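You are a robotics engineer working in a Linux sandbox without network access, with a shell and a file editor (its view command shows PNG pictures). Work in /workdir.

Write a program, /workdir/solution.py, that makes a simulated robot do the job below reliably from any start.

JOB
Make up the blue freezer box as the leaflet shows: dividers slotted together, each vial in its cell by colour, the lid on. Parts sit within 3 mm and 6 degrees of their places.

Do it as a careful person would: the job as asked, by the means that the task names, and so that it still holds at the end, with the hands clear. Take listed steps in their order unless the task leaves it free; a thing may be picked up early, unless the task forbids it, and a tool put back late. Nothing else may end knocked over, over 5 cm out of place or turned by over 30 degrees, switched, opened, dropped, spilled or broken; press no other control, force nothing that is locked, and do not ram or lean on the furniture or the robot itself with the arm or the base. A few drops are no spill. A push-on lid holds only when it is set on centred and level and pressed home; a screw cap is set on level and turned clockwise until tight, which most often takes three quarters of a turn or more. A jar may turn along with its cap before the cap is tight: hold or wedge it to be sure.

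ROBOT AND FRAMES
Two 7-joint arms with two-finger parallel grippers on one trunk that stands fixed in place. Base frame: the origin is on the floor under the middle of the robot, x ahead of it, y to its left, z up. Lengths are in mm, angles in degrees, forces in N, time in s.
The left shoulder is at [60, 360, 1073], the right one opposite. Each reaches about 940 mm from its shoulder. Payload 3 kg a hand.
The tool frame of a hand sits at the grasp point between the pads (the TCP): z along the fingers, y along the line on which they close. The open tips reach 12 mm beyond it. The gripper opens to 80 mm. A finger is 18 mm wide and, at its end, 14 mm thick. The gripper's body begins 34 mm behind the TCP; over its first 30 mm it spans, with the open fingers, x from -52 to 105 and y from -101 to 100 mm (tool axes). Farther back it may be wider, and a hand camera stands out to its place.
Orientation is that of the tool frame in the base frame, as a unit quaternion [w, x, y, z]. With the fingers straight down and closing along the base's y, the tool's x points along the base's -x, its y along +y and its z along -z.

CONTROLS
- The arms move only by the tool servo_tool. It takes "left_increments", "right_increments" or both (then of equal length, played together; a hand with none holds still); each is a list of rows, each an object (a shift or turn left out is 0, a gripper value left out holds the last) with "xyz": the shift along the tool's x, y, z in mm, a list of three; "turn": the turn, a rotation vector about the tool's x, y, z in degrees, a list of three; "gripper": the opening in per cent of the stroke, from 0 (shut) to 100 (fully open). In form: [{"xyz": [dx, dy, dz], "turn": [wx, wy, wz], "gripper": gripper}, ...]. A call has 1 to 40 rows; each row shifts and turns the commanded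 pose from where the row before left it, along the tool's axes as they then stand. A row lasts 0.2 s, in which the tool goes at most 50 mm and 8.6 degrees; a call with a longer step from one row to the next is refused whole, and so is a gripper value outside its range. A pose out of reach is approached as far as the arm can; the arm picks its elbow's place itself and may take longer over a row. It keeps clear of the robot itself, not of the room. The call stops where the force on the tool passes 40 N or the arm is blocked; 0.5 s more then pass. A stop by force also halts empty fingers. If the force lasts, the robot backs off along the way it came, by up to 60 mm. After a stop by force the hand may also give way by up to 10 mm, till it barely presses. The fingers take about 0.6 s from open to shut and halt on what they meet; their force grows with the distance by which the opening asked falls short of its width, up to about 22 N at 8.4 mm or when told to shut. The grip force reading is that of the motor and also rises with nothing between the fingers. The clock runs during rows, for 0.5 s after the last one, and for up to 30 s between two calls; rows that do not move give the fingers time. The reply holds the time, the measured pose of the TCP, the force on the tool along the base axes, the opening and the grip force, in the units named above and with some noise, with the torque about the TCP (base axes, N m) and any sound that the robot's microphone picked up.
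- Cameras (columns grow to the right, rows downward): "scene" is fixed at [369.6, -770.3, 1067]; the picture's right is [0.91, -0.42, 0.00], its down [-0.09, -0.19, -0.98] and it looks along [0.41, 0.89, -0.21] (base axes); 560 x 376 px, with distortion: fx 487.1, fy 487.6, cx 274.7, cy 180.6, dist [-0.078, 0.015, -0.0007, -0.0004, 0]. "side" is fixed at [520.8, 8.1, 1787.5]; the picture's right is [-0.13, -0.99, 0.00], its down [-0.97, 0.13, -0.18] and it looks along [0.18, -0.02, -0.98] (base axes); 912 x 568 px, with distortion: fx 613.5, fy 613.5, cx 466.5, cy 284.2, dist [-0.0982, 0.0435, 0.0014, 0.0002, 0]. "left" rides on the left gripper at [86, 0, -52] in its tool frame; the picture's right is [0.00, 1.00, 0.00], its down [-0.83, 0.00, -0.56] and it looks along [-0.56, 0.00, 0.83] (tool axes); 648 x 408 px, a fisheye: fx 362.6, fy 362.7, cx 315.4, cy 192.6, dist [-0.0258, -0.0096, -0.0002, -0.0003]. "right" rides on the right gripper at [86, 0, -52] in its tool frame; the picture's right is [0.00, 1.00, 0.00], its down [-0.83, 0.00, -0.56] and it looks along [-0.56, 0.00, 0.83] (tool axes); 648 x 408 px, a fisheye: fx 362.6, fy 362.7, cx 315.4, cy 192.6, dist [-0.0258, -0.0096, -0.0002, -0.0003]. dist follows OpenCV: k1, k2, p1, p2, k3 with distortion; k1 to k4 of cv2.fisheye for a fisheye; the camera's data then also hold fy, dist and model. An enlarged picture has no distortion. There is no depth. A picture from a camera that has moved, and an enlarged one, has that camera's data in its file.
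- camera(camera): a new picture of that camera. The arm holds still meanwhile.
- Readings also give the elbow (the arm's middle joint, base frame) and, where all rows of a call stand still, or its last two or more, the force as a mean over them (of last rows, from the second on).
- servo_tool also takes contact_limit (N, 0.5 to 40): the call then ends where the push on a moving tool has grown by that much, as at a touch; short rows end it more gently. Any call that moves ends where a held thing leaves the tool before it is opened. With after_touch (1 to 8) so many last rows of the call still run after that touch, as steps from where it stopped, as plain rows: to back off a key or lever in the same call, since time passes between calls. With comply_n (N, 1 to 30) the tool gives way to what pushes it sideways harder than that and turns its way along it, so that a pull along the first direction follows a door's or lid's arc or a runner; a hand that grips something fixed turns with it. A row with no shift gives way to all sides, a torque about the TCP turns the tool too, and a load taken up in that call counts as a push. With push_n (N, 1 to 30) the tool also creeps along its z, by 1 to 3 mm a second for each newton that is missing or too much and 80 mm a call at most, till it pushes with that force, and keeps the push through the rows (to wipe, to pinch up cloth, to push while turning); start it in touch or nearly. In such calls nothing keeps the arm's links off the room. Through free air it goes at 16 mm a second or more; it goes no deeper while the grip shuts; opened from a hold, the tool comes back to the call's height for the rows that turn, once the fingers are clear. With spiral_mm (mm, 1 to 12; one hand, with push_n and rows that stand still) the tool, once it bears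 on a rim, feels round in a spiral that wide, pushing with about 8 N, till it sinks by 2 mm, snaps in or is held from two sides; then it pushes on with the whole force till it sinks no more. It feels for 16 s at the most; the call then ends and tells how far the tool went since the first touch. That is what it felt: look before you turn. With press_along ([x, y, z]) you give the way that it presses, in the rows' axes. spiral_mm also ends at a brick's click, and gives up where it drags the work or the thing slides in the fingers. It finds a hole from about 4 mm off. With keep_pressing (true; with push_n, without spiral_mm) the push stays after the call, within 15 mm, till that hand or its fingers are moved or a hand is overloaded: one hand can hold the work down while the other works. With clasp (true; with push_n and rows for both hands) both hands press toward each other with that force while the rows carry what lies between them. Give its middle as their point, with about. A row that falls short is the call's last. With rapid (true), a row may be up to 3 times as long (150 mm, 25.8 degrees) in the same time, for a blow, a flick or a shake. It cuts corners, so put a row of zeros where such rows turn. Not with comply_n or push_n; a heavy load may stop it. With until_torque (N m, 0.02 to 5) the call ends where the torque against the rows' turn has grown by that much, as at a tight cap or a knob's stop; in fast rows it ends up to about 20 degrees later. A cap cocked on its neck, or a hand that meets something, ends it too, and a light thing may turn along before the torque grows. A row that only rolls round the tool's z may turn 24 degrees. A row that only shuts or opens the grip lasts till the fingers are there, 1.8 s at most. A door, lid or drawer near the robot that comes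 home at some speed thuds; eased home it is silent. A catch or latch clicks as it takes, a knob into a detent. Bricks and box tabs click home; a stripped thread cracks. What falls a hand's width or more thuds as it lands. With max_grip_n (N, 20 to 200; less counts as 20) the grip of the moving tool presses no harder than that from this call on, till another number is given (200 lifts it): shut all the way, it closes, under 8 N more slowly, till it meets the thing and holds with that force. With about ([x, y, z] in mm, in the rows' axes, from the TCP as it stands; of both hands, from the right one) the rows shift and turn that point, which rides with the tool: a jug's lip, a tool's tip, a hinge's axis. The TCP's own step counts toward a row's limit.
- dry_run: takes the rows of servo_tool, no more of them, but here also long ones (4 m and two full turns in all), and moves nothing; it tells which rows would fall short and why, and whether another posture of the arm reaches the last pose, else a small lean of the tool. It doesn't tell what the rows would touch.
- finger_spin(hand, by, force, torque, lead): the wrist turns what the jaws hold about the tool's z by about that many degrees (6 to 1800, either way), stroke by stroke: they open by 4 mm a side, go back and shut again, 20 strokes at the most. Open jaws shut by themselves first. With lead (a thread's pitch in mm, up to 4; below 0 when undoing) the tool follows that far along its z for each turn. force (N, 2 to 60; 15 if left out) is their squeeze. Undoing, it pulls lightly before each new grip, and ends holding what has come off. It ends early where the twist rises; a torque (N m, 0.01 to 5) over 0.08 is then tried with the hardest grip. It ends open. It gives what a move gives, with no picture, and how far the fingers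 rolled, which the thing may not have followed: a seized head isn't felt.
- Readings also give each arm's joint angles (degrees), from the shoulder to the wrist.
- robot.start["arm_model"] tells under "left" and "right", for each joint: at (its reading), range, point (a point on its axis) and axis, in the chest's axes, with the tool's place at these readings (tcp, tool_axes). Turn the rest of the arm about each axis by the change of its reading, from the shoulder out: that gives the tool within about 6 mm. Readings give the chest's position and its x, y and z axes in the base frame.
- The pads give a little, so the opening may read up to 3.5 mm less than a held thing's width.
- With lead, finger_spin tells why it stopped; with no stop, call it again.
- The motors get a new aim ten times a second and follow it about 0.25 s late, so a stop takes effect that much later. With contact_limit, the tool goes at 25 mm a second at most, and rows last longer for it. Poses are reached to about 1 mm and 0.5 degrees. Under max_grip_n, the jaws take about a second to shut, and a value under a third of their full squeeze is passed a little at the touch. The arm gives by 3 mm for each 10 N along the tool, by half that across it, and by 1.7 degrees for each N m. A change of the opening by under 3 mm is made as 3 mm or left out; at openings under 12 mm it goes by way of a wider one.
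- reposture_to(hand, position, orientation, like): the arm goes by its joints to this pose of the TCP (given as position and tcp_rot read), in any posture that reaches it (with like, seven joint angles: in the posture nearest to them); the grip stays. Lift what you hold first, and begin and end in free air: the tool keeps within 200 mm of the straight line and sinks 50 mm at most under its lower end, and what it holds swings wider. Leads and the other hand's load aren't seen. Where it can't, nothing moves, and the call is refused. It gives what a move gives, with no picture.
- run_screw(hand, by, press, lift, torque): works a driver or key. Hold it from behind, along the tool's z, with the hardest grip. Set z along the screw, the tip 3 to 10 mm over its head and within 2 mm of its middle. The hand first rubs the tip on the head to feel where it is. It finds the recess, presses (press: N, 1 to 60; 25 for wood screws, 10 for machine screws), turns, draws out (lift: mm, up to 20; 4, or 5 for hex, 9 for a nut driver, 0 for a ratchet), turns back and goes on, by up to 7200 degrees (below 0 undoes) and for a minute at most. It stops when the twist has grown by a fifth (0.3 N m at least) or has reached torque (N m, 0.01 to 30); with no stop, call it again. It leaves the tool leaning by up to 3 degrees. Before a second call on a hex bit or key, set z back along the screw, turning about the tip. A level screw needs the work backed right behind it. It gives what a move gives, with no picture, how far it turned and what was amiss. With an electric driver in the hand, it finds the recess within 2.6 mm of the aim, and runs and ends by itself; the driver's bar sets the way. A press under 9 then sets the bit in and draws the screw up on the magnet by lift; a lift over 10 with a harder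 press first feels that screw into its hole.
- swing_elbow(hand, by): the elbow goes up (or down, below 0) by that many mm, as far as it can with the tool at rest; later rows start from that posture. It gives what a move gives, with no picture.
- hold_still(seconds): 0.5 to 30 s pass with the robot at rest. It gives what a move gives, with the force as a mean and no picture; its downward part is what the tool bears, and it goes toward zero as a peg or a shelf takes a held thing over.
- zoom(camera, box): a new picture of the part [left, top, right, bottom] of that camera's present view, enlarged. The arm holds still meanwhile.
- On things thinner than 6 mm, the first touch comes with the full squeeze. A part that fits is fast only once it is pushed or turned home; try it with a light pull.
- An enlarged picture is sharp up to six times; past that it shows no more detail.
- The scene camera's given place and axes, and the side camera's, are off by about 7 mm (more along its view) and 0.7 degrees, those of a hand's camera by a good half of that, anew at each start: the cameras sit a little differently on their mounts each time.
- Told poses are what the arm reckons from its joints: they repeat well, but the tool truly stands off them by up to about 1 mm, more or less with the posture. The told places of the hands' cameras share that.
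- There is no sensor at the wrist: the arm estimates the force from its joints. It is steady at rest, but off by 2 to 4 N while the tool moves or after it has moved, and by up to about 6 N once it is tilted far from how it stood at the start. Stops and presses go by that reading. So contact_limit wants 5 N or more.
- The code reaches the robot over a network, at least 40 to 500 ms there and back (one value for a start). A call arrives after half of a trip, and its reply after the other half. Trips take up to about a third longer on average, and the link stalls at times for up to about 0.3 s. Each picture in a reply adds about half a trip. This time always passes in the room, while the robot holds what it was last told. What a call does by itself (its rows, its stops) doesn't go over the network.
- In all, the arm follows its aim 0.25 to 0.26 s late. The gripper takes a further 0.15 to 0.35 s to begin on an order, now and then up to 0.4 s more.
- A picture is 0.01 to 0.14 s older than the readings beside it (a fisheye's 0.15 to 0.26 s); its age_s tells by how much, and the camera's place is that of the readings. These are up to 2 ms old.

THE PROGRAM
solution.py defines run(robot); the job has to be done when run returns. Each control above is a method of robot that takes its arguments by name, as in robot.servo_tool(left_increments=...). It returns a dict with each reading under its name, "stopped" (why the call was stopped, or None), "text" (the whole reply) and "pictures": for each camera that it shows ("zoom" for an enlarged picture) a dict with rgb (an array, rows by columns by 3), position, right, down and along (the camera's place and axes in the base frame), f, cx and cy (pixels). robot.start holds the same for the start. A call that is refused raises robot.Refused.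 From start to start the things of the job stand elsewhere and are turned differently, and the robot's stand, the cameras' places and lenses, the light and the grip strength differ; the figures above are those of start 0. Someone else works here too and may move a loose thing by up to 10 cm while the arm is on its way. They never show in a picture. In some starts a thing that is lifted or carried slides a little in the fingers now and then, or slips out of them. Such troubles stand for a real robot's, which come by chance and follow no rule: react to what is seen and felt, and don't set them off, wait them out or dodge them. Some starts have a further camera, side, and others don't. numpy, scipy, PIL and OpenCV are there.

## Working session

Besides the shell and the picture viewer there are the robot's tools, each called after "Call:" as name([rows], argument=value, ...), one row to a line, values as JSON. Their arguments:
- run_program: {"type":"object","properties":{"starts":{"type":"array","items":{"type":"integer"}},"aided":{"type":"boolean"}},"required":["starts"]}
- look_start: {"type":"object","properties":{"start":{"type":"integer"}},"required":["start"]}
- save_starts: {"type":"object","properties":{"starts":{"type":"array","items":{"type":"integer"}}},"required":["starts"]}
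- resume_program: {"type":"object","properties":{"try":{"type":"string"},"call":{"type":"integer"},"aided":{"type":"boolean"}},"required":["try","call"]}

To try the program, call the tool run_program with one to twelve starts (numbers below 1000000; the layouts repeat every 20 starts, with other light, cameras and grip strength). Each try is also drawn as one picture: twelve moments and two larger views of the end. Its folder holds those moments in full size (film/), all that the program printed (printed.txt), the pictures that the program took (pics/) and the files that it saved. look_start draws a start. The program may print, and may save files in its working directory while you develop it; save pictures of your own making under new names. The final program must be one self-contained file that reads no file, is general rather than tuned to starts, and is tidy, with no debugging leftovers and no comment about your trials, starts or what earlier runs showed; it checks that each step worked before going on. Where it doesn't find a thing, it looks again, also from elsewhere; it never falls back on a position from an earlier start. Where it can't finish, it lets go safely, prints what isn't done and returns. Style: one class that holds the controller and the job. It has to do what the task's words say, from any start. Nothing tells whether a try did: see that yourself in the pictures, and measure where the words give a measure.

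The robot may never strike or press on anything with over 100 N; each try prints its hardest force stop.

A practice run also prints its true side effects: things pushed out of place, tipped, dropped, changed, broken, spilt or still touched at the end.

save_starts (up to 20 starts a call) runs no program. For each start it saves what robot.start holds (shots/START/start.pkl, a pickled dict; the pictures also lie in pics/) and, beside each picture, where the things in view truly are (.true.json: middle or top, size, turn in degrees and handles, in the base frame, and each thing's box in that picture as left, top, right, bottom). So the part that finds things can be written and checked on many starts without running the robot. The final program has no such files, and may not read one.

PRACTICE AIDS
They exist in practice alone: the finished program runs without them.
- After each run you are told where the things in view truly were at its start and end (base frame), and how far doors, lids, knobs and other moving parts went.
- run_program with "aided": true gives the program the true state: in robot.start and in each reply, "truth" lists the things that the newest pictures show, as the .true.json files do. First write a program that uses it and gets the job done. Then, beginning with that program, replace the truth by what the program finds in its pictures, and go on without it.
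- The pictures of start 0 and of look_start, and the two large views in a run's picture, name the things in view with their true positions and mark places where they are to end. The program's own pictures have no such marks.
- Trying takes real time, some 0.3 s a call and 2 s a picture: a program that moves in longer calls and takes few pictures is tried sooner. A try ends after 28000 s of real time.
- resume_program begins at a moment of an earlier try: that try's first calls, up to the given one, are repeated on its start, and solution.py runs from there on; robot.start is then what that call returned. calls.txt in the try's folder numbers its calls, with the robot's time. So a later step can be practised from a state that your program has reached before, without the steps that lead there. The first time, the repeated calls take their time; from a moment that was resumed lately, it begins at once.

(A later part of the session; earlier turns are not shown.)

```bash
cd /workdir && sed -n 1,420p src/b_job.py
```

```text
# ---------------------------------------------------------------- the job

SEATS = (
    [thing("long divider", frame((0, y, 0))) for y in (PITCH / 2, -PITCH / 2)]
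    + [thing("short divider", frame((x, 0, 0), (0, 0, 90)))
       for x in PITCH * np.array([0.5, -0.5, 1.5, -1.5])]
    + [thing("vial", frame((PITCH * x, PITCH * y, 0)), PATTERN[x, y])
       for x, y in sorted(PATTERN, key=lambda cell: -cell[1])]
    + [thing("lid", frame((0, 0, BOX_SHOULDER)), "blue")])

# For each kind of part: the tool's height over the bench while it is carried, and how well it must
# show in a picture. Then heights over its seat: where it is first lined up, where it enters
# something narrow, from where it may be planned to slide home by itself, and from where it does so.
HANDLING = {kind: SimpleNamespace(**dict(zip(
    ("carry", "shows", "hover", "entries", "drop", "guided"), row))) for kind, *row in (
        ("long divider", 140, 0.5, 54, (30,), 18, 17),
        ("short divider", 140, 0.5, 64, (40, 30), 18, 17),
        ("vial", 170, 0.4, 82, (40,), 6, 14),
        ("lid", 180, 0.35, 66, (14,), 0, 5.5))}
TRAVEL_HEIGHT = 190.0
FULL_STRETCH = 714.0
MARGIN = 1.5
TIGHT_MARGIN = -1.0
STEPS_PER_SEAT = 30
JIGGLES = ((0, 0, 1.5), (0, 0, -1.5), (0, 2, 0), (0, -2, 0), (2, 0, 0), (-2, 0, 0))

# Where the hands may meet, in front of the box and over the bench, and how a part may be turned there.
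MEETING_PLACES = ((100, 160), (100, 220), (160, 200), (240, 250))
STANCES = np.array([frame(turn=turn) for turn in Rotation.random(800, 0).as_rotvec(degrees=True)])


class FreezerBoxJob:
    def __init__(self, robot):
        self.robot = robot
        self.readings = robot.start
        chest = np.eye(4)
        chest[:3, :3] = np.array(robot.start["chest axes"]).T
        chest[:3, 3] = robot.start["chest position"]
        self.arms = {hand: make_arm(robot.start["arm_model"][hand], chest) for hand in HANDS}
        self.lenses = {hand: make_view(robot.start["pictures"][hand]) for hand in HANDS}
        self.mounts = {hand: np.eye(4) for hand in HANDS}
        self.offsets = {hand: np.zeros(3) for hand in HANDS}
        self.aims = {hand: self.tool(hand) for hand in HANDS}
        self.loads = {}
        self.at_rest = True
        self.berth = 35.0
        self.margin = MARGIN
        self.bench = min(self.tool(hand)[2, 3] for hand in HANDS) - 315
        self.box = None
        self.things = []
        self.doubts = []
        self.misses = []

    # ------------------------------------------------------------ what is known

    def tool(self, hand):
        w, x, y, z = self.readings[f"{hand}_tcp_rot"]
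        return frame(self.readings[f"{hand}_position"] + self.offsets[hand],
                     Rotation.from_quat([x, y, z, w]).as_rotvec(degrees=True))

    def joints(self, hand):
        return np.array(self.readings[f"{hand}_joint angles"], float)

    def opening(self, hand):
        return float(self.readings[f"{hand}_grip_width"])

    def shoulder(self, hand):
        return moved(self.arms[hand].chest, self.arms[hand].points[0])

    def heading_to(self, hand, point):
        way = point - self.shoulder(hand)
        return math.degrees(math.atan2(way[1], way[0]))

    def obstacles(self, *apart):
        """The things that stand about, without what the hands carry."""
        return without(self.things, *apart, *(load.part for load in self.loads.values()))

    def of_kind(self, *kinds):
        return [item for item in self.things if item.kind in kinds]

    def sits(self, part, seat):
        off = inv(self.box.pose @ seat.pose) @ part.pose
        return (name_of(part) == name_of(seat) and lean_of(off) < 5.5
                and norm(moved(off, part.shape.middle) - part.shape.middle) < 3
                and (part.kind == "vial" or abs(off[1, 0]) < 0.07))

    def seated(self):
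        return [part for part in self.obstacles() if any(self.sits(part, seat) for seat in SEATS)]

    def loose(self, seat):
        return [part for part in self.obstacles(*self.seated()) if name_of(part) == name_of(seat)]

    def is_filled(self, seat):
        return any(self.sits(part, seat) for part in self.obstacles() if part.kind == seat.kind)

    def open_seats(self):
        return [seat for seat in SEATS if not self.is_filled(seat)]

    def is_missing(self, kind):
        return len(self.of_kind(kind)) < sum(seat.kind == kind for seat in SEATS)

    def misses_at(self, part):
        """How often the fingers have come away empty from about where the part is."""
        return sum(distances(miss[None, :3, 3], part)[0] < 20 for miss in self.misses)

    def forget(self, part):
        self.things = without(self.things, part)
        self.doubt(middle_of(part))

    def doubt(self, point):
        """Notes a place on the bench that has to be looked at before the work goes on."""
        if all(norm((point - place)[:2]) > 40 for place in self.doubts):
            self.doubts.append(np.r_[point[:2], self.bench + 25])

    def shift_box(self, pose):
        for part in self.seated():
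            part.pose = level(pose) @ inv(self.box.pose) @ part.pose
        self.box.pose = level(pose)

    # ------------------------------------------------------------ motion

    def command(self, control, **arguments):
        """Makes one call that gives readings, and tells why it stopped, if it did."""
        self.readings = getattr(self.robot, control)(**arguments)
        self.at_rest = control == "hold_still"
        stopped = self.readings["stopped"]
        if stopped and self.loads:
            self.readings = self.robot.hold_still(seconds=0.7)
        elif "meet the other arm" in self.readings["text"]:
            self.berth = min(self.berth + 15, 95)
        for hand, load in list(self.loads.items()):
            load.part.pose = self.tool(hand) @ inv(load.grasp)
            if self.opening(hand) < load.least:
                del self.loads[hand]
                self.aims[hand] = self.tool(hand)
                if not self.loads:
                    self.forget(load.part)
                    raise RuntimeError(f"the {name_of(load.part)} slipped from the fingers")
        return stopped

    def miss(self, hand, goal):
        return norm(self.tool(hand)[:3, 3] - goal[:3, 3])

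    def follow(self, hand, path, **limits):
        """Takes the tool through the poses, one in each row, and tells why it stopped short."""
        for first in range(0, len(path), 40):
            poses = [self.aims[hand]] + path[first:first + 40]
            rows = [{"xyz": step[:3, 3].tolist(), "turn": turn_of(step).tolist()}
                    for step in (inv(a) @ b for a, b in zip(poses, poses[1:]))]
            stopped = self.command("servo_tool", **{f"{hand}_increments": rows}, **limits)
            if stopped or self.miss(hand, poses[-1]) > 4:
                self.aims[hand] = self.tool(hand)
                return stopped
            self.aims[hand] = poses[-1]
        return None

    def servo(self, hand, goal, step, **limits):
        """Moves the tool straight toward the goal, in rows of that many mm."""
        way = inv(self.aims[hand]) @ goal
        count = 1 + int(max(norm(way[:3, 3]) / step, norm(turn_of(way)) / 6))
        return self.follow(hand, [self.aims[hand] @ share_of(way, (row + 1) / count)
                                  for row in range(count)], **limits)

    def move(self, hand, goal, step=20.0):
        """Moves the tool straight to the goal through free air."""
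        for _ in range(2):
            if norm(goal - self.aims[hand]) > 0.01 and self.servo(hand, goal, step):
                raise RuntimeError(f"the {hand} hand was stopped on its way")
        if self.miss(hand, goal) > 4:
            raise RuntimeError(f"the {hand} hand fell short")

    def glide(self, hand, goal, joints):
        """Takes the hand gently along the way that evenly turning joints give."""
        arm, start = self.arms[hand], self.joints(hand)
        error = inv(forward(arm, start)[0]) @ self.aims[hand]

        def path(count):
            return [forward(arm, start + share * (joints - start))[0] @ share_of(error, 1 - share)
                    for share in np.linspace(0, 1, count + 1)]

        rough = path(10)
        pace = max(max(norm(step[:3, 3]) / 20, norm(turn_of(step)) / 6)
                   for step in (inv(a) @ b for a, b in zip(rough, rough[1:])))
        if self.follow(hand, path(1 + int(10 * pace))[1:-1] + [goal]):
            raise RuntimeError(f"the {hand} hand was stopped on its way")
        self.move(hand, goal)

    def take_posture(self, hand, goal, joints):
        if hand in self.loads:
            return self.glide(hand, goal, joints)
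        x, y, z, w = Rotation.from_matrix(goal[:3, :3]).as_quat().tolist()
        try:
            stopped = self.command("reposture_to", hand=hand, orientation=[w, x, y, z],
                                   position=(goal[:3, 3] - self.offsets[hand]).tolist(),
                                   like=joints.tolist())
        except self.robot.Refused:
            return self.glide(hand, goal, joints)
        self.aims[hand] = self.tool(hand) if stopped else goal
        if stopped:
            raise RuntimeError(f"the {hand} hand was stopped on its way")

    def press(self, hand, force, shift=(0, 0, 0)):
        """Bears straight down with that force, while the tool goes along the shift."""
        axes, count = self.tool(hand)[:3, :3], 8 + int(norm(shift) / 7)
        rows = [{}] * 4 + [{"xyz": (shift @ axes / count).tolist()}] * count
        self.command("servo_tool", **{f"{hand}_increments": rows}, push_n=force,
                     press_along=(-axes[2]).tolist())
        self.aims[hand] = self.tool(hand)

    def set_fingers(self, hand, opening):
        row = {"gripper": float(np.clip(100 * opening / STROKE, 0, 100))}
        for _ in range(2):
            if not self.command("servo_tool", **{f"{hand}_increments": [row, {}]}):
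                break
            self.aims[hand] = self.tool(hand)

    def clear_fingers(self, hand):
        """Opens an empty hand wide, out of its camera's way."""
        if self.opening(hand) < STROKE - 5:
            self.rise(hand)
            self.set_fingers(hand, STROKE)

    def lift(self, hand, height, step):
        """Takes the tool straight up to that height."""
        self.move(hand, raised(self.aims[hand], height - self.aims[hand][2, 3]), step)

    def overhead(self, hand, pose):
        load = self.loads.get(hand)
        height = HANDLING[load.part.kind].carry if load else TRAVEL_HEIGHT
        return raised(pose, max(0.0, self.bench + height - pose[2, 3]))

    def rise(self, hand):
        above = self.overhead(hand, self.aims[hand])
        if self.miss(hand, above) > 20:
            self.move(hand, above, step=20 if hand in self.loads else 35)

    def rest_pose(self, hand):
        """Where the hand is out of the way. With a load it stays low and well over the bench."""
        x, y, _ = self.shoulder(hand)
        if hand in self.loads:
            here = self.aims[hand]
            for turn, ahead in itertools.product((0, 40, -40), (-30, -100)):
                place = self.box.pose[:3, 3] + (ahead, math.copysign(390, y), 0)
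                pose = self.overhead(hand, frame(place, (0, 0, turn)) @ frame(-here[:3, 3]) @ here)
                if self.free_posture(hand, pose) is not None:
                    return pose
        return frame((x + 370, 1.15 * y, self.bench + 330)) @ FINGERS_DOWN

    def balls(self, hand, joints):
        centres, radii = arm_balls(self.arms[hand], joints)
        if hand in self.loads:
            load = self.loads[hand]
            part = forward(self.arms[hand], joints)[0] @ inv(load.grasp)
            centres = np.vstack([centres, moved(part, load.part.shape.corners)])
            radii = np.r_[radii, np.full(8, 5.0)]
        return centres, radii

    def way_through(self, hand, route):
        """The arm's way through these poses, with evenly turning joints; or None.

        It tells the least room to the things, and whether it crowds the other arm.
        """
        postures = [inverse(self.arms[hand], pose) for pose in route]
        if any(joints is None for joints in postures):
            return None
        swept = [self.balls(hand, joints)
                 for start, end in zip([self.joints(hand)] + postures, postures)
                 for joints in np.linspace(start, end, 4 + int(np.abs(end - start).max() / 6))]
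        other = self.balls(OTHER[hand], self.joints(OTHER[hand]))
        gaps = [gap_between(balls, other) for balls in swept]
        return SimpleNamespace(
            legs=list(zip(route, postures)), crowds=min(gaps) < min(25, gaps[0] - 2),
            room=min(clearance(centres, self.obstacles(), self.bench, radii, enough=20)
                     for centres, radii in swept[1:]))

    def swing(self, hand, goal, make_way=True):
        """Takes the hand by its joints to a pose in free air, round what is in the way."""
        here, stays = self.aims[hand], OTHER[hand] in self.loads or not make_way
        routes = ([goal], [raised(here, 50), raised(goal, 50), goal],
                  [raised(here, 110), raised(goal, 110), goal], [self.rest_pose(hand), goal])
        ways = []
        for way in filter(None, (self.way_through(hand, route) for route in routes)):
            ways += [way] if way.room >= 5 else []
            if way.room >= 20 and not (stays and way.crowds):
                break
        if not ways:
            raise RuntimeError(f"the {hand} hand has no free way")
        way = min(ways, key=lambda way: (stays and way.crowds, -way.room))
        if way.crowds and make_way:
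            self.park(OTHER[hand], make_way=False)
        for pose, joints in way.legs:
            self.take_posture(hand, pose, joints)

    def travel(self, hand, goal):
        """Goes up, over and down to the goal."""
        self.rise(hand)
        self.swing(hand, self.overhead(hand, goal))
        self.move(hand, goal)

    def make_room(self, hand, tools):
        """Parks the other arm if it is in the way of these poses."""
        other = self.balls(OTHER[hand], self.joints(OTHER[hand]))
        postures = [inverse(self.arms[hand], tool) for tool in tools]
        if any(joints is not None and gap_between(self.balls(hand, joints), other) < 20
               for joints in postures):
            self.park(OTHER[hand])

    def park(self, hand, make_way=True):
        if norm(self.aims[hand] - self.rest_pose(hand)) > 5:
            self.rise(hand)
            self.swing(hand, self.rest_pose(hand), make_way)

    # ------------------------------------------------------------ looking

    def look(self, hand, centre=None, radius=None):
        """A picture from the hand's camera: all of it, or enlarged round a point."""
        if not self.at_rest:
            self.command("hold_still", seconds=0.5)
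        camera = self.tool(hand) @ CAMERA
        if radius is None:
            picture = self.robot.camera(camera=hand)["pictures"][hand]
        else:
            lens = self.lenses[hand]
            lens.pose = camera @ self.mounts[hand]
            half = max(40.0, lens.focal[0] * math.atan(radius / norm(centre - camera[:3, 3])))
            half = np.minimum(half, lens.size / 2 - 1)
            middle = project(lens, centre).clip(half, lens.size - 1 - half)
            window = np.r_[middle - half, middle + half].astype(int).tolist()
            picture = self.robot.zoom(camera=hand, box=window)["pictures"]["zoom"]
        view = make_view(picture)
        view.camera, view.told = camera, frame(self.offsets[hand]) @ view.told
        view.pose = remounted(view, self.mounts[hand])
        view.hands = [(self.tool(side), hand_solids(self.opening(side))) for side in HANDS]
        return view

    def look_at_part(self, hand, part):
        return self.look(hand, middle_of(part), 30 + norm(part.shape.corners[0]))

    def free_posture(self, hand, tool):
        """Joint angles for a pose in free air, or None."""
        if stretch(self.arms[hand], tool) > FULL_STRETCH - 8:
            return None
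        joints = inverse(self.arms[hand], tool)
        if joints is not None:
            centres, radii = arm_balls(self.arms[hand], joints)
            if clearance(centres, self.obstacles(), self.bench, radii, enough=30) >= 25:
                return joints
        return None

    def vantages(self, hand, target, distance, slants, turn, count, rolls=(0,)):
        """Poses from which the hand sees the target from sides as different as may be."""
        headings = self.heading_to(hand, target) + np.linspace(-turn, turn, 9)
        options = [tool for tool in (aiming(target, distance, *angles)
                                     for angles in itertools.product(headings, slants, rolls))
                   if tool[2, 3] > self.bench + TRAVEL_HEIGHT - 20
                   and self.free_posture(hand, tool) is not None]
        chosen = options[:1]
        while len(chosen) < min(count, len(options)):
            chosen.append(max(options, key=lambda tool: min(
                norm((tool - other)[:3, :3] * [[1], [1], [2]]) for other in chosen)))
        return sorted(chosen, key=lambda tool: inverse(self.arms[hand], tool)[6])

    def look_round(self, target, distance=330, radius=None):
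        """Pictures of a place from several sides, by the nearer free hand."""
        hand = min(HANDS, key=lambda side: (side in self.loads, norm(target - self.shoulder(side))))
        self.clear_fingers(hand)
        views = []
        for tool in self.vantages(hand, target, distance, (15, 28, 42), 70, 4):
            self.travel(hand, tool)
            views.append(self.look(hand, target, radius))
        return views

    def overview(self, target, slant):
        """A wide picture of a place from each hand."""
        for hand, side in zip(HANDS, (1, -1)):
            self.clear_fingers(hand)
            self.travel(hand, aiming(target + (0, 90 * side, 0), 540, -20 * side, slant))
        return [self.look(hand) for hand in HANDS]

    # ------------------------------------------------------------ finding things

    def best_fit(self, views, kind, guesses, spread, least, colour=None):
        """The best fit from these guesses, or None if none shows well enough."""
        others = [item for item in self.things if item.kind != kind or kind in PARTS]
        items = [thing(kind, pose, colour) for pose in guesses]
        return max((item for item in items if fit(views, item, others, spread) > least),
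                   key=lambda item: item.share, default=None)

    def shows(self, views, part, spread):
        """Fits a part to the views anew, and tells whether it is there."""
        if part.kind == "vial":
            spread = np.r_[spread[:5], 0.01]
        return (fit(views, part, self.things, spread) > HANDLING[part.kind].shows
                and (part.colour is None or tinted(views, part, without(self.things, part))))

    def covered(self, views, item):
        """Whether two of the views take in the thing from near by."""
        point = middle_of(item)[None]
        others = without(self.things, item) if item.kind in PARTS else []
        return sum(inside(view, project(view, point))[0] and not hidden(view, point, others)[0]
                   and norm(point - view.pose[:3, 3]) < 450 for view in views) >= 2

    def is_printed(self, point):
        """Whether a point lies on the leaflet or behind it."""
        places = [moved(inv(leaflet.pose), point) for leaflet in self.of_kind("leaflet")]
        return any(abs(x) < 230 and z < (14 if point[2] > self.bench + 20 else -12)
                   for x, _, z in places)

    def find_box(self, views):
        guesses = [frame(spot.point - (0, 0, 20), (0, 0, long_way(spot) % 180 - 180))
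                   for spot in distinct(spots(views, "blue", (5000, 18000), 16))
                   if abs(spot.point[2] - self.bench) < 200 and not self.is_printed(spot.point)]
        return self.best_fit(views, "box", guesses, (20, 20, 20, 0.5, 0.5, 12), 0.3)

    def sight_box(self, hand):
        """Views of the box from all round, each with the box's pose as it shows there."""
        sightings, centre = [], middle_of(self.box)
        for tool in self.vantages(hand, centre, 270, (8, 30, 52), 100, 6, (-25, 25)):
```

```bash
cd /workdir && sed -n 420,800p src/b_job.py
```

```text
        for tool in self.vantages(hand, centre, 270, (8, 30, 52), 100, 6, (-25, 25)):
            self.travel(hand, tool)
            view, seen = self.look(hand, centre, 92), thing("box", self.box.pose)
            fit([view], seen, [], (22, 22, 16, 1.5, 1.5, 5))
            if fit([view], seen, [], (3, 3, 3, 1.5, 1.5, 1)) > 0.65:
                sightings.append((view, seen.pose))
        if len(sightings) < 3:
            raise RuntimeError(f"the {hand} camera does not show the box well")
        return sightings

    def calibrate(self):
        """Finds how the cameras truly sit on the hands, from pictures of the box."""
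        self.box.pose, self.mounts, offsets = calibration(
            {hand: self.sight_box(hand) for hand in HANDS}, self.box.pose)
        self.bench = self.box.pose[2, 3] - BOX_FLOOR
        for hand in HANDS:
            self.offsets[hand] += offsets[hand]
            self.aims[hand] = frame(offsets[hand]) @ self.aims[hand]

    def find_leaflet(self, views):
        standing = frame((*self.box.pose[:2, 3] + (225, 0), self.bench + 134), (0, 0, -90))
        guesses = face_guesses(views, (210, 148.5), whiteness, standing @ frame(turn=(61, 0, 0)),
                               (130, 300, 0, 50, 0, 0), 1)
        return self.best_fit(views, "leaflet", guesses, (15, 8, 15, 3, 3, 2), 0.5)

    def find_board(self, views, kind, place):
        start = frame((*place[:2], self.bench + BOARD_TOP), (0, 0, -90))
        guesses = face_guesses(views, SHAPES[kind].solids[0, 1, :2], warmth, start,
                               (160, 170, 0, 70, 0, 0), 3)
        return self.best_fit(views, kind, [raised(pose, -BOARD_TOP) for pose in guesses],
                             (12, 12, 0.3, 0.1, 0.1, 6), 0.45)

    def find_layout(self):
        """Finds the box and the leaflet, looking from elsewhere while one is missing."""
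        ahead = (self.shoulder("left") + self.shoulder("right"))[:2] / 2 + (640, 30)
        for shift in np.array([(0, 0), (100, 0), (0, 150), (0, -180), (-100, 0)]):
            self.box = self.find_box(self.overview(np.r_[ahead + shift, self.bench], 38))
            if self.box:
                self.things, self.bench = [self.box], self.box.pose[2, 3] - BOX_FLOOR
                views = self.overview(self.box.pose[:3, 3] + np.r_[(130, 0) - shift / 3, 40], 45)
                leaflet = self.find_leaflet(views)
                if leaflet:
                    self.things.append(leaflet)
                    return views
        raise LookupError("the box and the leaflet are not both to be seen")

    def survey_board(self, kind, side):
        """Finds a board on that side of the box, and takes stock of the parts there."""
        for x, y in ((-30, 235), (-30, 400), (-140, 235), (60, 235)):
            place = self.box.pose[:3, 3] + (x, side * y, 10)
            views = self.look_round(place)
            board = self.find_board(views, kind, place)
            if board:
                self.things.append(board)
                return self.take_stock(views, place)
        raise LookupError(f"the {kind} is not to be seen")

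    def survey(self):
        """Finds the things, calibrates both cameras on the box and takes stock of the parts."""
        views = self.find_layout()
        self.calibrate()
        for hand, view in zip(HANDS, views):
            view.pose = remounted(view, self.mounts[hand])
        fit(views, self.of_kind("leaflet")[0], self.things, (10, 8, 10, 3, 3, 2))
        self.survey_board("divider board", 1)
        self.survey_board("vial board", -1)

    def has_room(self, part, slack=2):
        """Whether a part would be over the bench and outside of the known things."""
        points = moved(part.pose, surface_points(part.shape.solids * (1, 0, 1), 8))
        return points[:, 2].min() > self.bench - 2 - slack and all(
            (distances(points, other) < 4).mean() < 0.4 if other.kind in PARTS
            else (distances(points, other) < -slack).mean() < 0.2 for other in self.things)

    def cuts_through(self, divider):
        points = moved(divider.pose, surface_points(divider.shape.solids * (1, 0, 1), 2))
        return sum((distances(points, other) < -0.6).sum() for other in self.of_kind(*DIVIDERS)) > 7

    def holders(self, kind):
        """The poses of this kind of divider in those holders that are vacant."""
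        return [pose for board in self.of_kind("divider board") for name, x, y in HOLDERS
                if name == kind
                and self.has_room(thing(kind, pose := board.pose @ frame((x, y, BOARD_TOP))))]

    def find_held_dividers(self, views):
        """Finds the dividers that stand in the board's holders."""
        new = [thing(kind, pose) for kind in DIVIDERS for pose in self.holders(kind)]
        new = [item for item in new if self.covered(views, item)]
        self.things += new
        for divider in new:
            share = fit(views, divider, self.things, (3, 2.5, 0.5, 3, 0.5, 1.5))
            if share < (0.45 if gleam(views, divider) > 1.5 else 0.65):
                self.things = without(self.things, divider)

    def find_stray_divider(self, views, kind, place):
        """Finds a divider that has left its holder, however it stands, leans or lies."""
        half = SHAPES[kind].solids[0, 1, 0], DIVIDER_HEIGHT / 2
        faces = [face for roll, sway in ((0, 70), (90, 20)) for face in face_guesses(
            views, half, brightness, frame((*place[:2], self.bench + 30), (roll, 0, 0)),
            (130, 130, 30, 90, 35, sway), 8)]
        guesses = [face @ frame(turn=(flip, 0, 0)) @ frame((0, 0, -half[1]))
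                   for face in faces for flip in (90, -90)]
        homes = self.holders(kind) + [self.box.pose @ s.pose for s in SEATS if s.kind == kind]
        guesses += [pose @ frame((x, 0, z)) for x in (-10, 0, 10) for z in (2, 12)
                    for pose in homes if norm((pose[:3, 3] - place)[:2]) < 130]
        best, least = None, 0.74
        for item in (thing(kind, pose) for pose in guesses):
            if self.has_room(item, slack=4.5) and self.covered(views, item):
                fit(views, item, self.things, (5, 4, 5, 10, 5, 5))
                seen = sum(len(visible_edges(view, item, self.things)) for view in views)
                rank = item.share + 0.03 * (seen / len(item.shape.edges)
                                            - min(self.misses_at(item), 2))
                if rank > least and self.has_room(item) and not self.cuts_through(item):
                    best, least = item, rank
        self.things += [best] if best else []

    def fit_vial(self, views, cap):
        """The vial that a cap belongs to, whether it stands, leans or lies; or None."""
        middle = middle_of(cap)
        leaning = [frame(middle, (0, 0, heading)) @ frame(turn=(0, lean, 0))
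                   @ frame(-cap.shape.middle)
                   for lean in (90, 70, 50, 25) for heading in range(0, 360, 30)]
        standing = [cap.pose] if middle[2] - self.bench > 45 else []
        guesses = standing + [pose for pose in leaning if self.has_room(thing("vial", pose), 4)]
        vial = (self.best_fit(views, "vial", standing, (3, 3, 3, 4, 4, 0.01), 0.55, cap.colour)
                or self.best_fit(views, "vial", guesses, (3, 3, 3, 18, 18, 0.01),
                                 HANDLING["vial"].shows, cap.colour))
        if vial and vial.colour == "yellow" and is_reversed(views, vial, self.things):
            return None
        return vial

    def find_vials(self, views):
        caps = [thing("vial", frame(spot.point - SHAPES["vial"].middle), colour)
                for colour in sorted(set(PATTERN.values()))
                for spot in distinct(spots(views, colour, (90, 520), 4))
                if 0 < spot.point[2] - self.bench < 115 and not self.is_printed(spot.point)
                and all(norm(spot.point - middle_of(vial)) > 12 for vial in self.of_kind("vial"))]
        caps = [cap for cap in caps if self.covered(views, cap)]
        known, found = self.things, []
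        for cap in sorted(caps, key=lambda item: -item.pose[2, 3]):
            caps = [other for other in without(caps, cap) if other.pose[2, 3] > self.bench - 10]
            self.things = known + found + caps
            found += filter(None, [self.fit_vial(views, cap)])
        self.things = known
        for vial in sorted(found, key=lambda item: -item.share):
            if all(distances(middle_of(vial)[None], other) > 0 for other in self.of_kind("vial")):
                self.things.append(vial)

    def fit_lid(self, views, handle):
        """The lid under a handle, level or tilted; or None.

        The fewer views agree on the handle, the better the lid has to fit.
        """
        guesses = [frame(handle.point, (0, 0, long_way(handle))) @ frame(turn=(roll, pitch, 0))
                   @ frame(-SHAPES["lid"].middle)
                   for roll in (0, -22, 22) for pitch in (0, -20, 20, -40, 40)]
        least = 0.8 - 0.1 * handle.rank
        return (self.best_fit(views, "lid", guesses[:1], (6, 4, 4, 1, 1, 10), least, "blue")
                or self.best_fit(views, "lid", guesses, (6, 4, 4, 12, 12, 10), least + 0.2, "blue"))

    def find_lid(self, views):
        known, self.things = self.things, without(self.things, *self.of_kind("lid"))
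        lids = (self.fit_lid(views, spot) for spot in distinct(spots(views, "blue", (330, 1200), 5))
                if 45 < spot.point[2] - self.bench < 150 and not self.is_printed(spot.point))
        lid = next((lid for lid in lids if lid and self.covered(views, lid)), None)
        self.things = self.things + [lid] if lid else known

    def follow_box(self, views, elsewhere=()):
        """Finds the box anew, with its contents: where it was, or at a pose elsewhere."""
        seen = self.best_fit(views, "box", [self.box.pose, *elsewhere],
                             (4, 4, 0.3, 0.05, 0.05, 2.5), 0.4)
        if seen:
            self.shift_box(seen.pose)

    def take_stock(self, views, place):
        """Brings what is known of the things up to date with these views of a place."""
        if self.covered(views, self.box):
            self.follow_box(views, [
                raised(box.pose, rise) for box in filter(None, [self.find_box(views)])
                if abs(rise := (self.box.pose - box.pose)[2, 3]) < 8])
        for board in self.of_kind("divider board", "vial board"):
            if self.covered(views, board):
                found = (self.best_fit(views, board.kind, [board.pose], (6, 6, 0.3, 0.1, 0.1, 3), 0.45)
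                         or self.find_board(views, board.kind, board.pose[:3, 3]))
                board.pose = (found or board).pose
        for part in self.obstacles(*self.seated()):
            if (part.kind in PARTS and self.covered(views, part)
                    and not self.shows(views, part, (4, 4, 2, 2, 2, 3))):
                self.things = without(self.things, part)
        if any(map(self.is_missing, DIVIDERS)):
            self.find_held_dividers(views)
        for kind in filter(self.is_missing, DIVIDERS):
            self.find_stray_divider(views, kind, place)
        self.find_vials(views)
        if self.is_missing("lid") or self.loose(SEATS[-1]):
            self.find_lid(views)

    def inspect(self, place):
        self.take_stock(self.look_round(place), place)

    def search(self, seat):
        """Looks round for a part: first where it belongs, then all over the bench."""
        places = [middle_of(item) for item in self.of_kind(
            "divider board" if seat.kind in DIVIDERS else "vial board", "box")]
        places += [np.r_[self.box.pose[:2, 3] + (x, y), self.bench + 25]
                   for x in (-130, 60) for y in (0, -220, 220, -440, 440)]
        for place in places:
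            self.inspect(place)
            if self.loose(seat) or self.is_filled(seat):
                return
        raise LookupError(f"no {name_of(seat)} is to be seen")

    def look_at_box(self, height):
        """A close picture from each hand, shifted so that both show the box in the same place."""
        centre = moved(self.box.pose, (0, 0, height))
        views = [self.look(hand, centre, 88) for hand in HANDS]
        self.follow_box(views)
        sightings = [self.best_fit([view], "box", [self.box.pose], (1.2, 1.2, 1.2, 0.12, 0.12, 0.25),
                                   0.35) for view in views]
        if not any(seen and seen.share > 0.6 for seen in sightings):
            self.doubt(centre)
            raise RuntimeError("the box is not where it was")
        for view, seen in zip(views, sightings):
            if seen:
                view.pose = self.box.pose @ inv(seen.pose) @ view.pose
        return views

    # ------------------------------------------------------------ planning

    def lifted(self, tool):
        return raised(tool, max(0.0, self.bench + TRAVEL_HEIGHT - tool[2, 3]))

    def strain(self, hand, tool):
        """A cost for stretching the arm, tilting the hand and turning its camera away."""
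        reach = max(stretch(self.arms[hand], pose) for pose in (tool, self.lifted(tool)))
        turn = yaw_of(tool @ spin(90)) - 90 - self.heading_to(hand, tool[:3, 3])
        return (np.inf if reach > FULL_STRETCH else 0.1 * max(0.0, reach - 680)
                + (lean_of(tool @ FINGERS_DOWN) / 40) ** 2 + abs((turn + 180) % 360 - 180) / 200)

    def can_work_at(self, hand, part, tool, width):
        """Whether the hand and the arm get down to this pose from above."""
        if any(self.gap_over(part, raised(tool, lift), width, 0)[1] < self.margin - 0.5
               for lift in (12, 30, 60, 120)):
            return False
        postures = [inverse(self.arms[hand], pose) for pose in (tool, self.lifted(tool))]
        if any(joints is None for joints in postures) or abs(postures[0] - postures[1])[6] > 90:
            return False
        return all(clearance(links_of(arm_balls(self.arms[hand], joints))[0], self.obstacles(part),
                             self.bench, LINK_RADIUS) > 5 for joints in postures)

    def gap_over(self, part, tool, width, drop):
        """How far over this pose the hand has to stay, the drop at most, and its room there.

        Fingers that open against something on both sides would wedge and lift it.
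        """
        points, obstacles = hand_points(width, width + PLAY), self.obstacles(part)
        for gap in np.arange(0, drop + 1, 1.5):
            room = clearance(moved(raised(tool, gap), points), obstacles, self.bench, enough=6)
            if room >= 1.8 * MARGIN or room < gap - drop:
                break
        return gap, room

    def best_pose(self, hand, part, places, grasp, width, drop=0, limit=np.inf):
        """The cheapest pose of the tool that holds the part at one of these places.

        With it comes the gap by which the hand has to stay above it, the drop at most.
        """
        best = None
        tools = [place @ twin @ grasp for place in places for twin in twins_of(part.kind)]
        for strain, tool in sorted(((self.strain(hand, tool), tool) for tool in tools),
                                   key=lambda pair: pair[0]):
            if strain >= limit:
                break
            gap, room = self.gap_over(part, tool, width, drop)
            cost = (strain + 0.1 * gap + 0.4 * (6 - room) + 3 * max(0.0, MARGIN - room)
                    + 4 * sum(is_near(tool, miss) for miss in self.misses))
            if (room >= self.margin and cost < limit
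                    and self.can_work_at(hand, part, raised(tool, gap), width)):
                best, limit = SimpleNamespace(tool=tool, gap=gap, cost=cost), cost
        return best

    def plan_pick(self, hand, part, start, grasp, limit=np.inf):
        if part.kind == "vial":
            start = along(start[:3, 2], start[:3, 3])
        entry = grasp.pose @ grasp.askew @ frame((0, 0, -3 * grasp.pinch))
        pick = self.best_pose(hand, part, [start], entry, grasp.width, 0, limit - grasp.cost)
        return pick and SimpleNamespace(
            part=part, hand=hand, grasp=grasp, tool=pick.tool, start=pick.tool @ inv(entry),
            cost=grasp.cost + pick.cost, direct=False)

    def plan_move(self, part, start, goals, drop, limit=np.inf):
        """The cheapest hand and grasp that take the part from the start to one of the goals."""
        best = None
        for grasp, hand in itertools.product(GRASPS[part.kind], HANDS):
            plan = self.plan_pick(hand, part, start, grasp, limit)
            put = plan and self.best_pose(hand, part, goals, grasp.pose, grasp.width, drop,
                                          limit - plan.cost)
            if put:
                best, limit = plan, plan.cost + put.cost
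                best.cost, best.put = limit, put
        return best

    def free_places(self, part, stance, lanes=(0, -50, 50, -100, 100, -150, 150)):
        """Places along the front of the bench where the part, turned so, has room."""
        points = moved(stance, surface_points(part.shape.solids, 8))
        foot = np.r_[points.mean(0)[:2], points[:, 2].min()]
        shifts = [self.box.pose[:3, 3] + (x, y, -BOX_FLOOR) - foot
                  for x in (-112, -140) for y in lanes]
        return [frame(shift) @ stance for shift in shifts
                if clearance(points + shift, self.obstacles(part), -np.inf) >= 12]

    def places_aside(self, part):
        return self.free_places(part, level(part.pose), lanes=(-430, -500))

    def stopovers(self, part, goal):
        """Free places from which the part can be taken to the goal."""
        stances = {"lid": [spin(90)], "vial": [np.eye(4)] + [
            spin(heading) @ frame(turn=(0, 90, 0)) for heading in (180, 135, 225, 90, 270)]}
        found = []
        for stance in stances.get(part.kind, []):
            found += itertools.islice(
                (place for place in self.free_places(part, stance)
                 if self.plan_move(part, place, [goal], HANDLING[part.kind].drop)), 2)
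        return found

    def plan_meeting(self, giver, part, held, width, goal):
        """How the other hand can take a held divider over: its grasp and both tools' poses.

        A hand that can't set it in takes it low, so that it can hand the upper edge back.
        """
        taker, options = OTHER[giver], []
        for grasp in GRASPS[part.kind]:
            if not grasp.pinch and not turn_of(grasp.askew).any():
                put = self.best_pose(taker, part, [goal], grasp.pose, grasp.width,
                                     HANDLING[part.kind].drop)
                cost = grasp.cost + put.cost if put else 40 + grasp.pose[2, 3] / 10
                points = hand_points(grasp.width + PLAY)
                for pose in (twin @ grasp.pose for twin in twins_of(part.kind)):
                    way = [inv(held) @ pose @ frame((0, 0, -back)) for back in (0, 25, 60)]
                    room = min(outside(moved(step, points), hand_solids(width + PLAY)).min()
                               for step in way)
                    if room > 7:
                        options.append((cost, pose, grasp))
        options = sorted(options, key=lambda option: option[0])[:8]
        middle = (self.shoulder("left")[1] + self.shoulder("right")[1]) / 2
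        for (back, height), (_, pose, grasp) in itertools.product(MEETING_PLACES, options):
            centre = frame((self.box.pose[0, 3] - back, middle, self.bench + height))
            holds = {giver: held, taker: pose}
            ease = np.min([STANCES[:, :3, :3] @ holds[hand][:3, 2] @ (0.3, -side, -1)
                           for hand, side in zip(HANDS, (1, -1))], 0)
            for stance in STANCES[np.argsort(-ease)[:12]]:
                tools = {hand: centre @ stance @ holds[hand] for hand in HANDS}
                if self.can_meet(tools, taker):
                    return SimpleNamespace(tools=tools, pose=pose, grasp=grasp)
        return None

    def can_meet(self, tools, taker):
        postures = {hand: self.free_posture(hand, tools[hand]) for hand in HANDS}
        waiting = self.free_posture(taker, tools[taker] @ frame((0, 0, -150)))
        if waiting is None or any(joints is None for joints in postures.values()):
            return False
        balls = [arm_balls(self.arms[hand], postures[hand]) for hand in HANDS]
        return abs(waiting - postures[taker]).max() < 60 and all(
            gap_between(links_of(one), other) > 15 for one, other in zip(balls, balls[::-1]))

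    def plan_fetch(self, parts, goal):
        """How to pick one of the parts: for its seat, else for a stopover or the other hand."""
        best = None
        for part in parts:
            best = self.plan_move(part, part.pose, [goal], HANDLING[part.kind].drop,
                                  best.cost if best else np.inf) or best
        if best:
            best.direct = True
            return best
        for part in parts:
            picks = sorted(filter(None, (self.plan_pick(hand, part, part.pose, grasp)
                                         for grasp in GRASPS[part.kind] for hand in HANDS)),
                           key=lambda plan: plan.cost)
            if part.kind in DIVIDERS:
                best = next((plan for plan in picks[:12] if self.plan_meeting(
                    plan.hand, part, plan.grasp.pose, plan.grasp.width, goal)), None)
```

```bash
cd /workdir && sed -n 800,1165p src/b_job.py
```

```text
                    plan.hand, part, plan.grasp.pose, plan.grasp.width, goal)), None)
            elif picks:
                best = self.plan_move(part, part.pose, self.stopovers(part, goal), 0)
            if best:
                break
        return best

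    def drag_shifts(self, part, axis):
        """The shifts along which a part can slide freely, first those that end most in the open.

        A vial would roll away sideways, so it goes only about along its axis.
        """
        body = moved(raised(part.pose, 3), surface_points(part.shape.solids * (1, 0, 1), 5))
        others, ranked = self.obstacles(part), []
        for turn in (-15, 0, 15, 165, 180, 195) if part.kind == "vial" else range(0, 360, 15):
            way = moved(spin(turn), (*axis[:2], 0)) / norm(axis[:2])
            for length in range(10, 190, 10):
                points = body + length * way
                room = clearance(points, others, -np.inf, enough=25)
                if room < -1.2 or points[:, 0].min() < self.box.pose[0, 3] - 180:
                    break
                if length % 30 == 0:
                    above = clearance(points[::20] + (0, 0, 50), others, -np.inf, enough=100)
                    ranked.append((room + 0.4 * above + 0.1 * length * (1 - way[0]), length * way))
        return [shift for _, shift in sorted(ranked, key=lambda pair: -pair[0])]

    def plan_drag(self, part):
        """How shut fingertips can bear on a part and drag it out to where it can be gripped."""
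        lengthwise, radius = (2, CAP_RADIUS) if part.kind == "vial" else (0, DIVIDER_THICKNESS)
        axis, corners = part.pose[:3, lengthwise], moved(part.pose, part.shape.corners)
        points = corners.mean(0) + np.outer((-0.4, -0.2, 0, 0.2, 0.4), axis) * np.ptp(corners @ axis)
        tools = [frame(point, (0, 0, turn)) @ frame(turn=(0, tilt, 0)) @ FINGERS_DOWN
                 @ frame((0, 0, -14 - radius)) for tilt in range(-45, 46, 15)
                 for point in points for turn in range(0, 360, 15)]

        def is_free(hand, tool):
            return self.strain(hand, tool) < np.inf and self.gap_over(part, tool, 0, 0)[1] > 1

        holds = [hold for hold in itertools.product(HANDS, tools) if is_free(*hold)]
        for shift in self.drag_shifts(part, axis):
            lead = corners.mean(0) + 20 * shift / norm(shift)
            for hand, tool in sorted(holds, key=lambda hold: norm(hold[1][:3, 3] - lead)
                                     + 20 * self.strain(*hold)):
                path = [frame(step) @ tool for step in np.linspace(shift, 0 * shift, 9)]
                if (all(is_free(hand, pose) for pose in path)
                        and all(self.can_work_at(hand, part, pose, 0) for pose in path[::8])):
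                    return SimpleNamespace(part=part, hand=hand, tool=tool, shift=shift)
        return None

    # ------------------------------------------------------------ handling parts

    def grip(self, hand, part, pose, grasp, back):
        """Brings the open fingers round the part from that direction, and shuts them on it."""
        tool = part.pose @ pose @ grasp.askew
        self.move(hand, frame(20 * back) @ tool)
        if not grasp.pinch:
            self.servo(hand, tool, step=2.5, contact_limit=10)
        elif (self.servo(hand, frame(-3 * back) @ tool, step=2.5, contact_limit=6)
              and self.miss(hand, tool) < 8):
            # The hand gives way after a touch, but the tips have to be down beside the divider.
            self.servo(hand, frame(-back) @ tool, step=2.5)
        if (self.tool(hand) - tool)[:3, 3] @ back < 3 + grasp.pinch:
            asked, give = (grasp.width - 5, 2.5) if grasp.pinch else (0, 4.5)
            self.set_fingers(hand, asked)
            if max(1, grasp.width - give) < self.opening(hand) < grasp.width + 2.5:
                self.loads[hand] = SimpleNamespace(
                    part=part, grasp=inv(part.pose) @ self.tool(hand) if grasp.pinch else pose,
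                    width=grasp.width, least=(asked + self.opening(hand)) / 2, troubles=0)
                return True
            self.set_fingers(hand, grasp.width + PLAY)
        self.move(hand, frame(50 * back) @ self.aims[hand], step=10)
        return False

    def pick(self, plan):
        """Looks at the part once more from just above it, grips it and lifts it."""
        hand, part, grasp = plan.hand, plan.part, plan.grasp
        part.pose = plan.start
        above = raised(plan.tool, max(45.0, self.bench + 120 - plan.tool[2, 3]))
        self.make_room(hand, [plan.tool, above])
        self.rise(hand)
        self.set_fingers(hand, grasp.width + PLAY)
        self.travel(hand, above)
        up, closing = np.abs(part.pose[2, :3]), plan.tool[:3, 1]
        back = (0, 0, 1) - closing[2] * closing
        back /= norm(back)
        if not self.shows([self.look_at_part(hand, part)], part, np.r_[3 - 2.5 * up, 1 + 2 * up]):
            self.forget(part)
            raise RuntimeError(f"the {name_of(part)} is not where it was")
        if not self.grip(hand, part, grasp.pose, grasp, back):
            self.misses.append(plan.tool)
            self.forget(part)
            raise RuntimeError(f"the fingers did not get hold of the {name_of(part)}")
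        self.move(hand, frame(30 * back) @ self.aims[hand], step=6)

    def drag(self, plan):
        """Drags the part under the shut fingertips. Where it ends has to be looked at."""
        hand, part, tool = plan.hand, plan.part, plan.tool
        self.make_room(hand, [tool, frame(plan.shift) @ tool])
        self.rise(hand)
        self.set_fingers(hand, 0)
        self.travel(hand, raised(tool, 20))
        self.servo(hand, raised(tool, -8), step=2.5, contact_limit=6)
        self.misses.append(tool)
        self.press(hand, 9, plan.shift)
        part.pose = frame(0.8 * plan.shift) @ part.pose
        self.forget(part)
        self.lift(hand, tool[2, 3] + 30, step=8)

    def release(self, hand):
        self.set_fingers(hand, self.loads.pop(hand).width + PLAY + 0.5)

    def measure_load(self, hand, views, slack):
        """Finds how the part hangs in the fingers: the pads leave it free only in their plane."""
        load = self.loads[hand]
        across = np.abs(load.grasp[:3, 1])
        sway = 0.05 if load.width == DIVIDER_THICKNESS else 1.5
        for free in (slack, 25):
            load.part.pose = self.tool(hand) @ inv(load.grasp)
            spread = np.r_[free - (free - 2.5) * across, sway + free * across]
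            if load.part.kind == "vial":
                spread[5] = 0.01
            if fit(views, load.part, self.things, spread) > HANDLING[load.part.kind].shows:
                load.grasp = inv(load.part.pose) @ self.tool(hand)
                return
        raise RuntimeError(f"the {name_of(load.part)} does not show in the fingers")

    def hand_over(self, giver, meeting):
        """Passes the divider to the other hand, which takes it by another edge."""
        taker, load = OTHER[giver], self.loads[giver]
        self.park(taker)
        self.set_fingers(taker, meeting.grasp.width + PLAY)
        self.travel(giver, meeting.tools[giver])
        self.swing(taker, meeting.tools[taker] @ frame((0, 0, -150)), make_way=False)
        for away, slack in ((90, 8), (55, 4)):
            self.move(taker, load.part.pose @ meeting.pose @ frame((0, 0, -away)))
            self.measure_load(giver, [self.look_at_part(hand, load.part) for hand in HANDS], slack)
        taken = self.grip(taker, load.part, meeting.pose, meeting.grasp, -self.aims[taker][:3, 2])
        if taken and giver in self.loads:
            self.release(giver)
        free = giver if taken else taker
        self.move(free, self.aims[free] @ frame((0, 0, -30)), step=8)
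        self.move(free, self.aims[free] @ frame((0, 0, -70)))
        self.park(free, make_way=False)

    def set_down(self, hand, places=()):
        """Puts the held part down at one of these places, else on the bench as it hangs."""
        load = self.loads[hand]
        anywhere = [place for turn in (0, 45, 90, -45)
                    for place in self.free_places(load.part, spin(turn) @ load.part.pose)]
        put = (self.best_pose(hand, load.part, places, load.grasp, load.width, 4.5)
               or self.best_pose(hand, load.part, anywhere, load.grasp, load.width, 30))
        if put is None:
            raise RuntimeError(f"there is no place to put the {name_of(load.part)} down")
        self.make_room(hand, [put.tool])
        self.travel(hand, raised(put.tool, 45))
        self.servo(hand, raised(put.tool, put.gap - 1), step=3, contact_limit=7)
        self.release(hand)
        load.part.pose = put.tool @ inv(load.grasp)
        self.move(hand, raised(self.aims[hand], 40), step=8)

    def watch_from(self, hand, tools):
        """Brings the free hand to where it sees the box, clear of the other one at these poses.

        It looks across the fingers of the first of them, and stays where it is if that will do.
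        """
        side, worker = 1 if hand == "right" else -1, OTHER[hand]
        target, closing = moved(self.box.pose, (0, 0, 50)), tools[0][:3, 1]
        postures = [inverse(self.arms[worker], pose)
                    for tool in tools for pose in (tool, self.lifted(tool))]
        busy = [self.balls(worker, joints) for joints in postures if joints is not None]
        options = [aiming(target, distance, side * heading, slant) for distance in (330, 390, 460)
                   for slant in (63, 52) for heading in (50, 35, 65, 20, 80, 5, -10, 95)]
        for tool in sorted(options, key=lambda tool: (norm(np.cross(tool[:3, 1], closing)) < 0.5,
                                                      self.miss(hand, tool) > 12)):
            joints = self.free_posture(hand, tool)
            if joints is not None and all(gap_between(self.balls(hand, joints), other) > self.berth
                                          for other in busy):
                if self.miss(hand, tool) > 12:
                    self.clear_fingers(hand)
                    self.travel(hand, tool)
                return True
        return False

    def jiggle(self, hand):
        """Bears lightly on a part that sticks, twists and shifts it, and tells whether it sinks."""
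        start, centre = self.tool(hand), level(self.loads[hand].part.pose)
        for x, y, twist in JIGGLES:
            goal = centre @ frame((x, y, -2.5), (0, 0, twist)) @ inv(centre) @ start
            if self.follow(hand, [goal, goal]):
                break
            if (start - self.tool(hand))[2, 3] > 1.6:
                return True
        return False

    def lower(self, hand, tool, gap, limit):
        """Lowers the tool to its pose, taking out what the arm strays to the side at each entry.

        It ends the gap above that pose, or at a touch, and tells whether the part is well in.
        """
        handling, bias = HANDLING[self.loads[hand].part.kind], np.zeros(3)
        heights = [entry + over for entry in handling.entries for over in (6, 3.5, 1)]

        def is_in():
            return (self.tool(hand) - tool)[2, 3] < max(gap + 2.5, handling.guided)

        for height in heights + [gap + 4, gap]:
            goal = frame(bias) @ raised(tool, height)
            if self.servo(hand, goal, step=2.5, contact_limit=limit):
                if (is_in() or not self.jiggle(hand)
                        or self.servo(hand, goal, step=2.5, contact_limit=limit)):
                    break
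            bias[:2] += 0.6 * (tool - self.tool(hand))[:2, 3]
        return is_in()

    def line_up(self, hand, seat, height, slack):
        """Holds the part that high over its seat, as both cameras see it."""
        load = self.loads[hand]
        for _ in range(3):
            tool = raised(self.box.pose @ seat, height) @ load.grasp
            if self.miss(hand, tool) > 10:
                if self.servo(hand, tool, step=5, contact_limit=12):
                    self.rise(hand)
                    self.doubt(middle_of(self.box))
                    raise RuntimeError(f"something is in the way of the {name_of(load.part)}")
            self.move(hand, tool)
            self.measure_load(hand, self.look_at_box(35 + height / 2), slack)
            off = inv(raised(self.box.pose @ seat, height)) @ load.part.pose
            if norm(off[:3, 3]) < 3 and norm(turn_of(off)) < 2.5:
                break

    def placing(self, hand, goal):
        load = self.loads[hand]
        return self.best_pose(hand, load.part, [goal], load.grasp, load.width,
                              HANDLING[load.part.kind].drop)

    def set_in(self, hand, put):
        """Lines the part up over its seat by sight, lowers it in, lets go and looks at it."""
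        load = self.loads[hand]
        part, handling = load.part, HANDLING[load.part.kind]
        seat = inv(self.box.pose) @ put.tool @ inv(load.grasp)
        above = raised(put.tool, handling.hover)
        self.make_room(hand, [put.tool])
        self.travel(hand, above)
        if not self.watch_from(OTHER[hand], [put.tool]):
            raise RuntimeError(f"the {OTHER[hand]} hand finds no place to watch from")
        if self.miss(hand, above) > 10:
            self.swing(hand, self.overhead(hand, above), make_way=False)
        self.line_up(hand, seat, handling.hover, 8)
        for limit, aside in ((10, 0), (13, 0.7), (13, -0.7), (16, 0)):
            self.line_up(hand, seat, handling.entries[0] + 9, 6)
            tool = self.box.pose @ seat @ frame((0, aside, 0)) @ load.grasp
            gap, room = self.gap_over(part, tool, load.width, handling.drop)
            if room < -1:
                raise RuntimeError(f"the {name_of(part)} has slid too far in the fingers")
            if self.lower(hand, tool, gap, limit):
                break
            self.lift(hand, tool[2, 3] + handling.entries[0] + 9, step=6)
        else:
            self.doubt(middle_of(self.box))
            raise RuntimeError(f"the {name_of(part)} sticks above its seat")
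        if part.kind == "lid":
            self.press(hand, 25)
        self.release(hand)
        part.pose = self.box.pose @ seat
        self.lift(hand, tool[2, 3] + handling.hover, step=12)
        if not self.shows(self.look_at_box(45), part, (2, 2, 8, 3, 4, 2)):
            self.forget(part)

    # ------------------------------------------------------------ the whole job

    def fetch(self, parts, goal):
        """Picks one of the parts, by preference one that has fallen on the box.

        A part that the fingers have missed twice is first dragged into the open, if it can be.
        """
        for part in parts:
            if self.misses_at(part) % 3 == 2 and (plan := self.plan_drag(part)):
                return self.drag(plan)
        fallen = [part for part in parts if distances(middle_of(part)[None], self.box) < 35]
        for choice, margin in itertools.product((fallen, parts), (MARGIN, TIGHT_MARGIN)):
            self.margin = margin
            plan = self.plan_fetch(choice, goal)
            self.margin = MARGIN
            if plan:
                if plan.direct:
                    self.watch_from(OTHER[plan.hand], [plan.put.tool, plan.tool])
                return self.pick(plan)
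        return self.uncover(parts[0])

    def uncover(self, part):
        """Makes way to a part that can't be gripped: takes the lid away, or drags the part out."""
        for lid in without(self.loose(SEATS[-1]), part):
            plan = self.plan_move(lid, lid.pose, self.places_aside(lid), 0)
            if plan and distances(middle_of(part)[None], lid) < 100:
                return self.pick(plan)
        plan = self.plan_drag(part)
        if plan:
            return self.drag(plan)
        self.forget(part)
        raise RuntimeError(f"there is no way to get at the {name_of(part)}")

    def advance(self, seat):
        """Takes the next step toward filling the seat."""
        goal = self.box.pose @ seat.pose
        if self.doubts:
            return self.inspect(self.doubts.pop())
        for hand, load in self.loads.items():
            if name_of(load.part) != name_of(seat):
                return self.set_down(hand, self.places_aside(load.part))
            put = load.troubles < 3 and self.placing(hand, goal)
            if put:
                return self.set_in(hand, put)
            meeting = (load.troubles < 3 and load.part.kind in DIVIDERS
                       and self.plan_meeting(hand, load.part, load.grasp, load.width, goal))
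            if meeting:
                return self.hand_over(hand, meeting)
            return self.set_down(hand, self.stopovers(load.part, goal))
        if not self.loose(seat):
            return self.search(seat)
        return self.fetch(self.loose(seat), goal)

    def attempt(self, step, *arguments):
        """Takes a step, and tells whether it went without trouble."""
        try:
            step(*arguments)
        except (RuntimeError, self.robot.Refused) as trouble:
            print(f"Trying again: {trouble}.")
            return False
        return True

    def assemble(self):
        if not any(self.attempt(self.survey) for _ in range(3)):
            raise LookupError("the bench could not be surveyed")
        steps = collections.Counter()
        while seats := self.open_seats():
            steps[id(seats[0])] += 1
            if steps[id(seats[0])] > STEPS_PER_SEAT:
                raise LookupError(f"the {name_of(seats[0])} would not go in")
            if not self.attempt(self.advance, seats[0]):
                for load in self.loads.values():
                    load.troubles += 1

    def withdraw(self, hand):
        """Puts down what the hand still holds, and takes it clear of the work."""
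        if hand in self.loads:
            self.set_down(hand)
        self.park(hand)

    def run(self):
        try:
            self.assemble()
        except LookupError as trouble:
            print(f"Giving up: {trouble}.")
        for hand in sorted(HANDS, key=lambda side: side not in self.loads):
            if not any(self.attempt(self.withdraw, hand) for _ in range(3)):
                print(f"The {hand} hand could not be taken clear.")
        left = [name_of(seat) for seat in self.open_seats()]
        print(f"Not in place: {', '.join(left)}." if left else "The freezer box is made up.")


def run(robot):
    FreezerBoxJob(robot).run()
```

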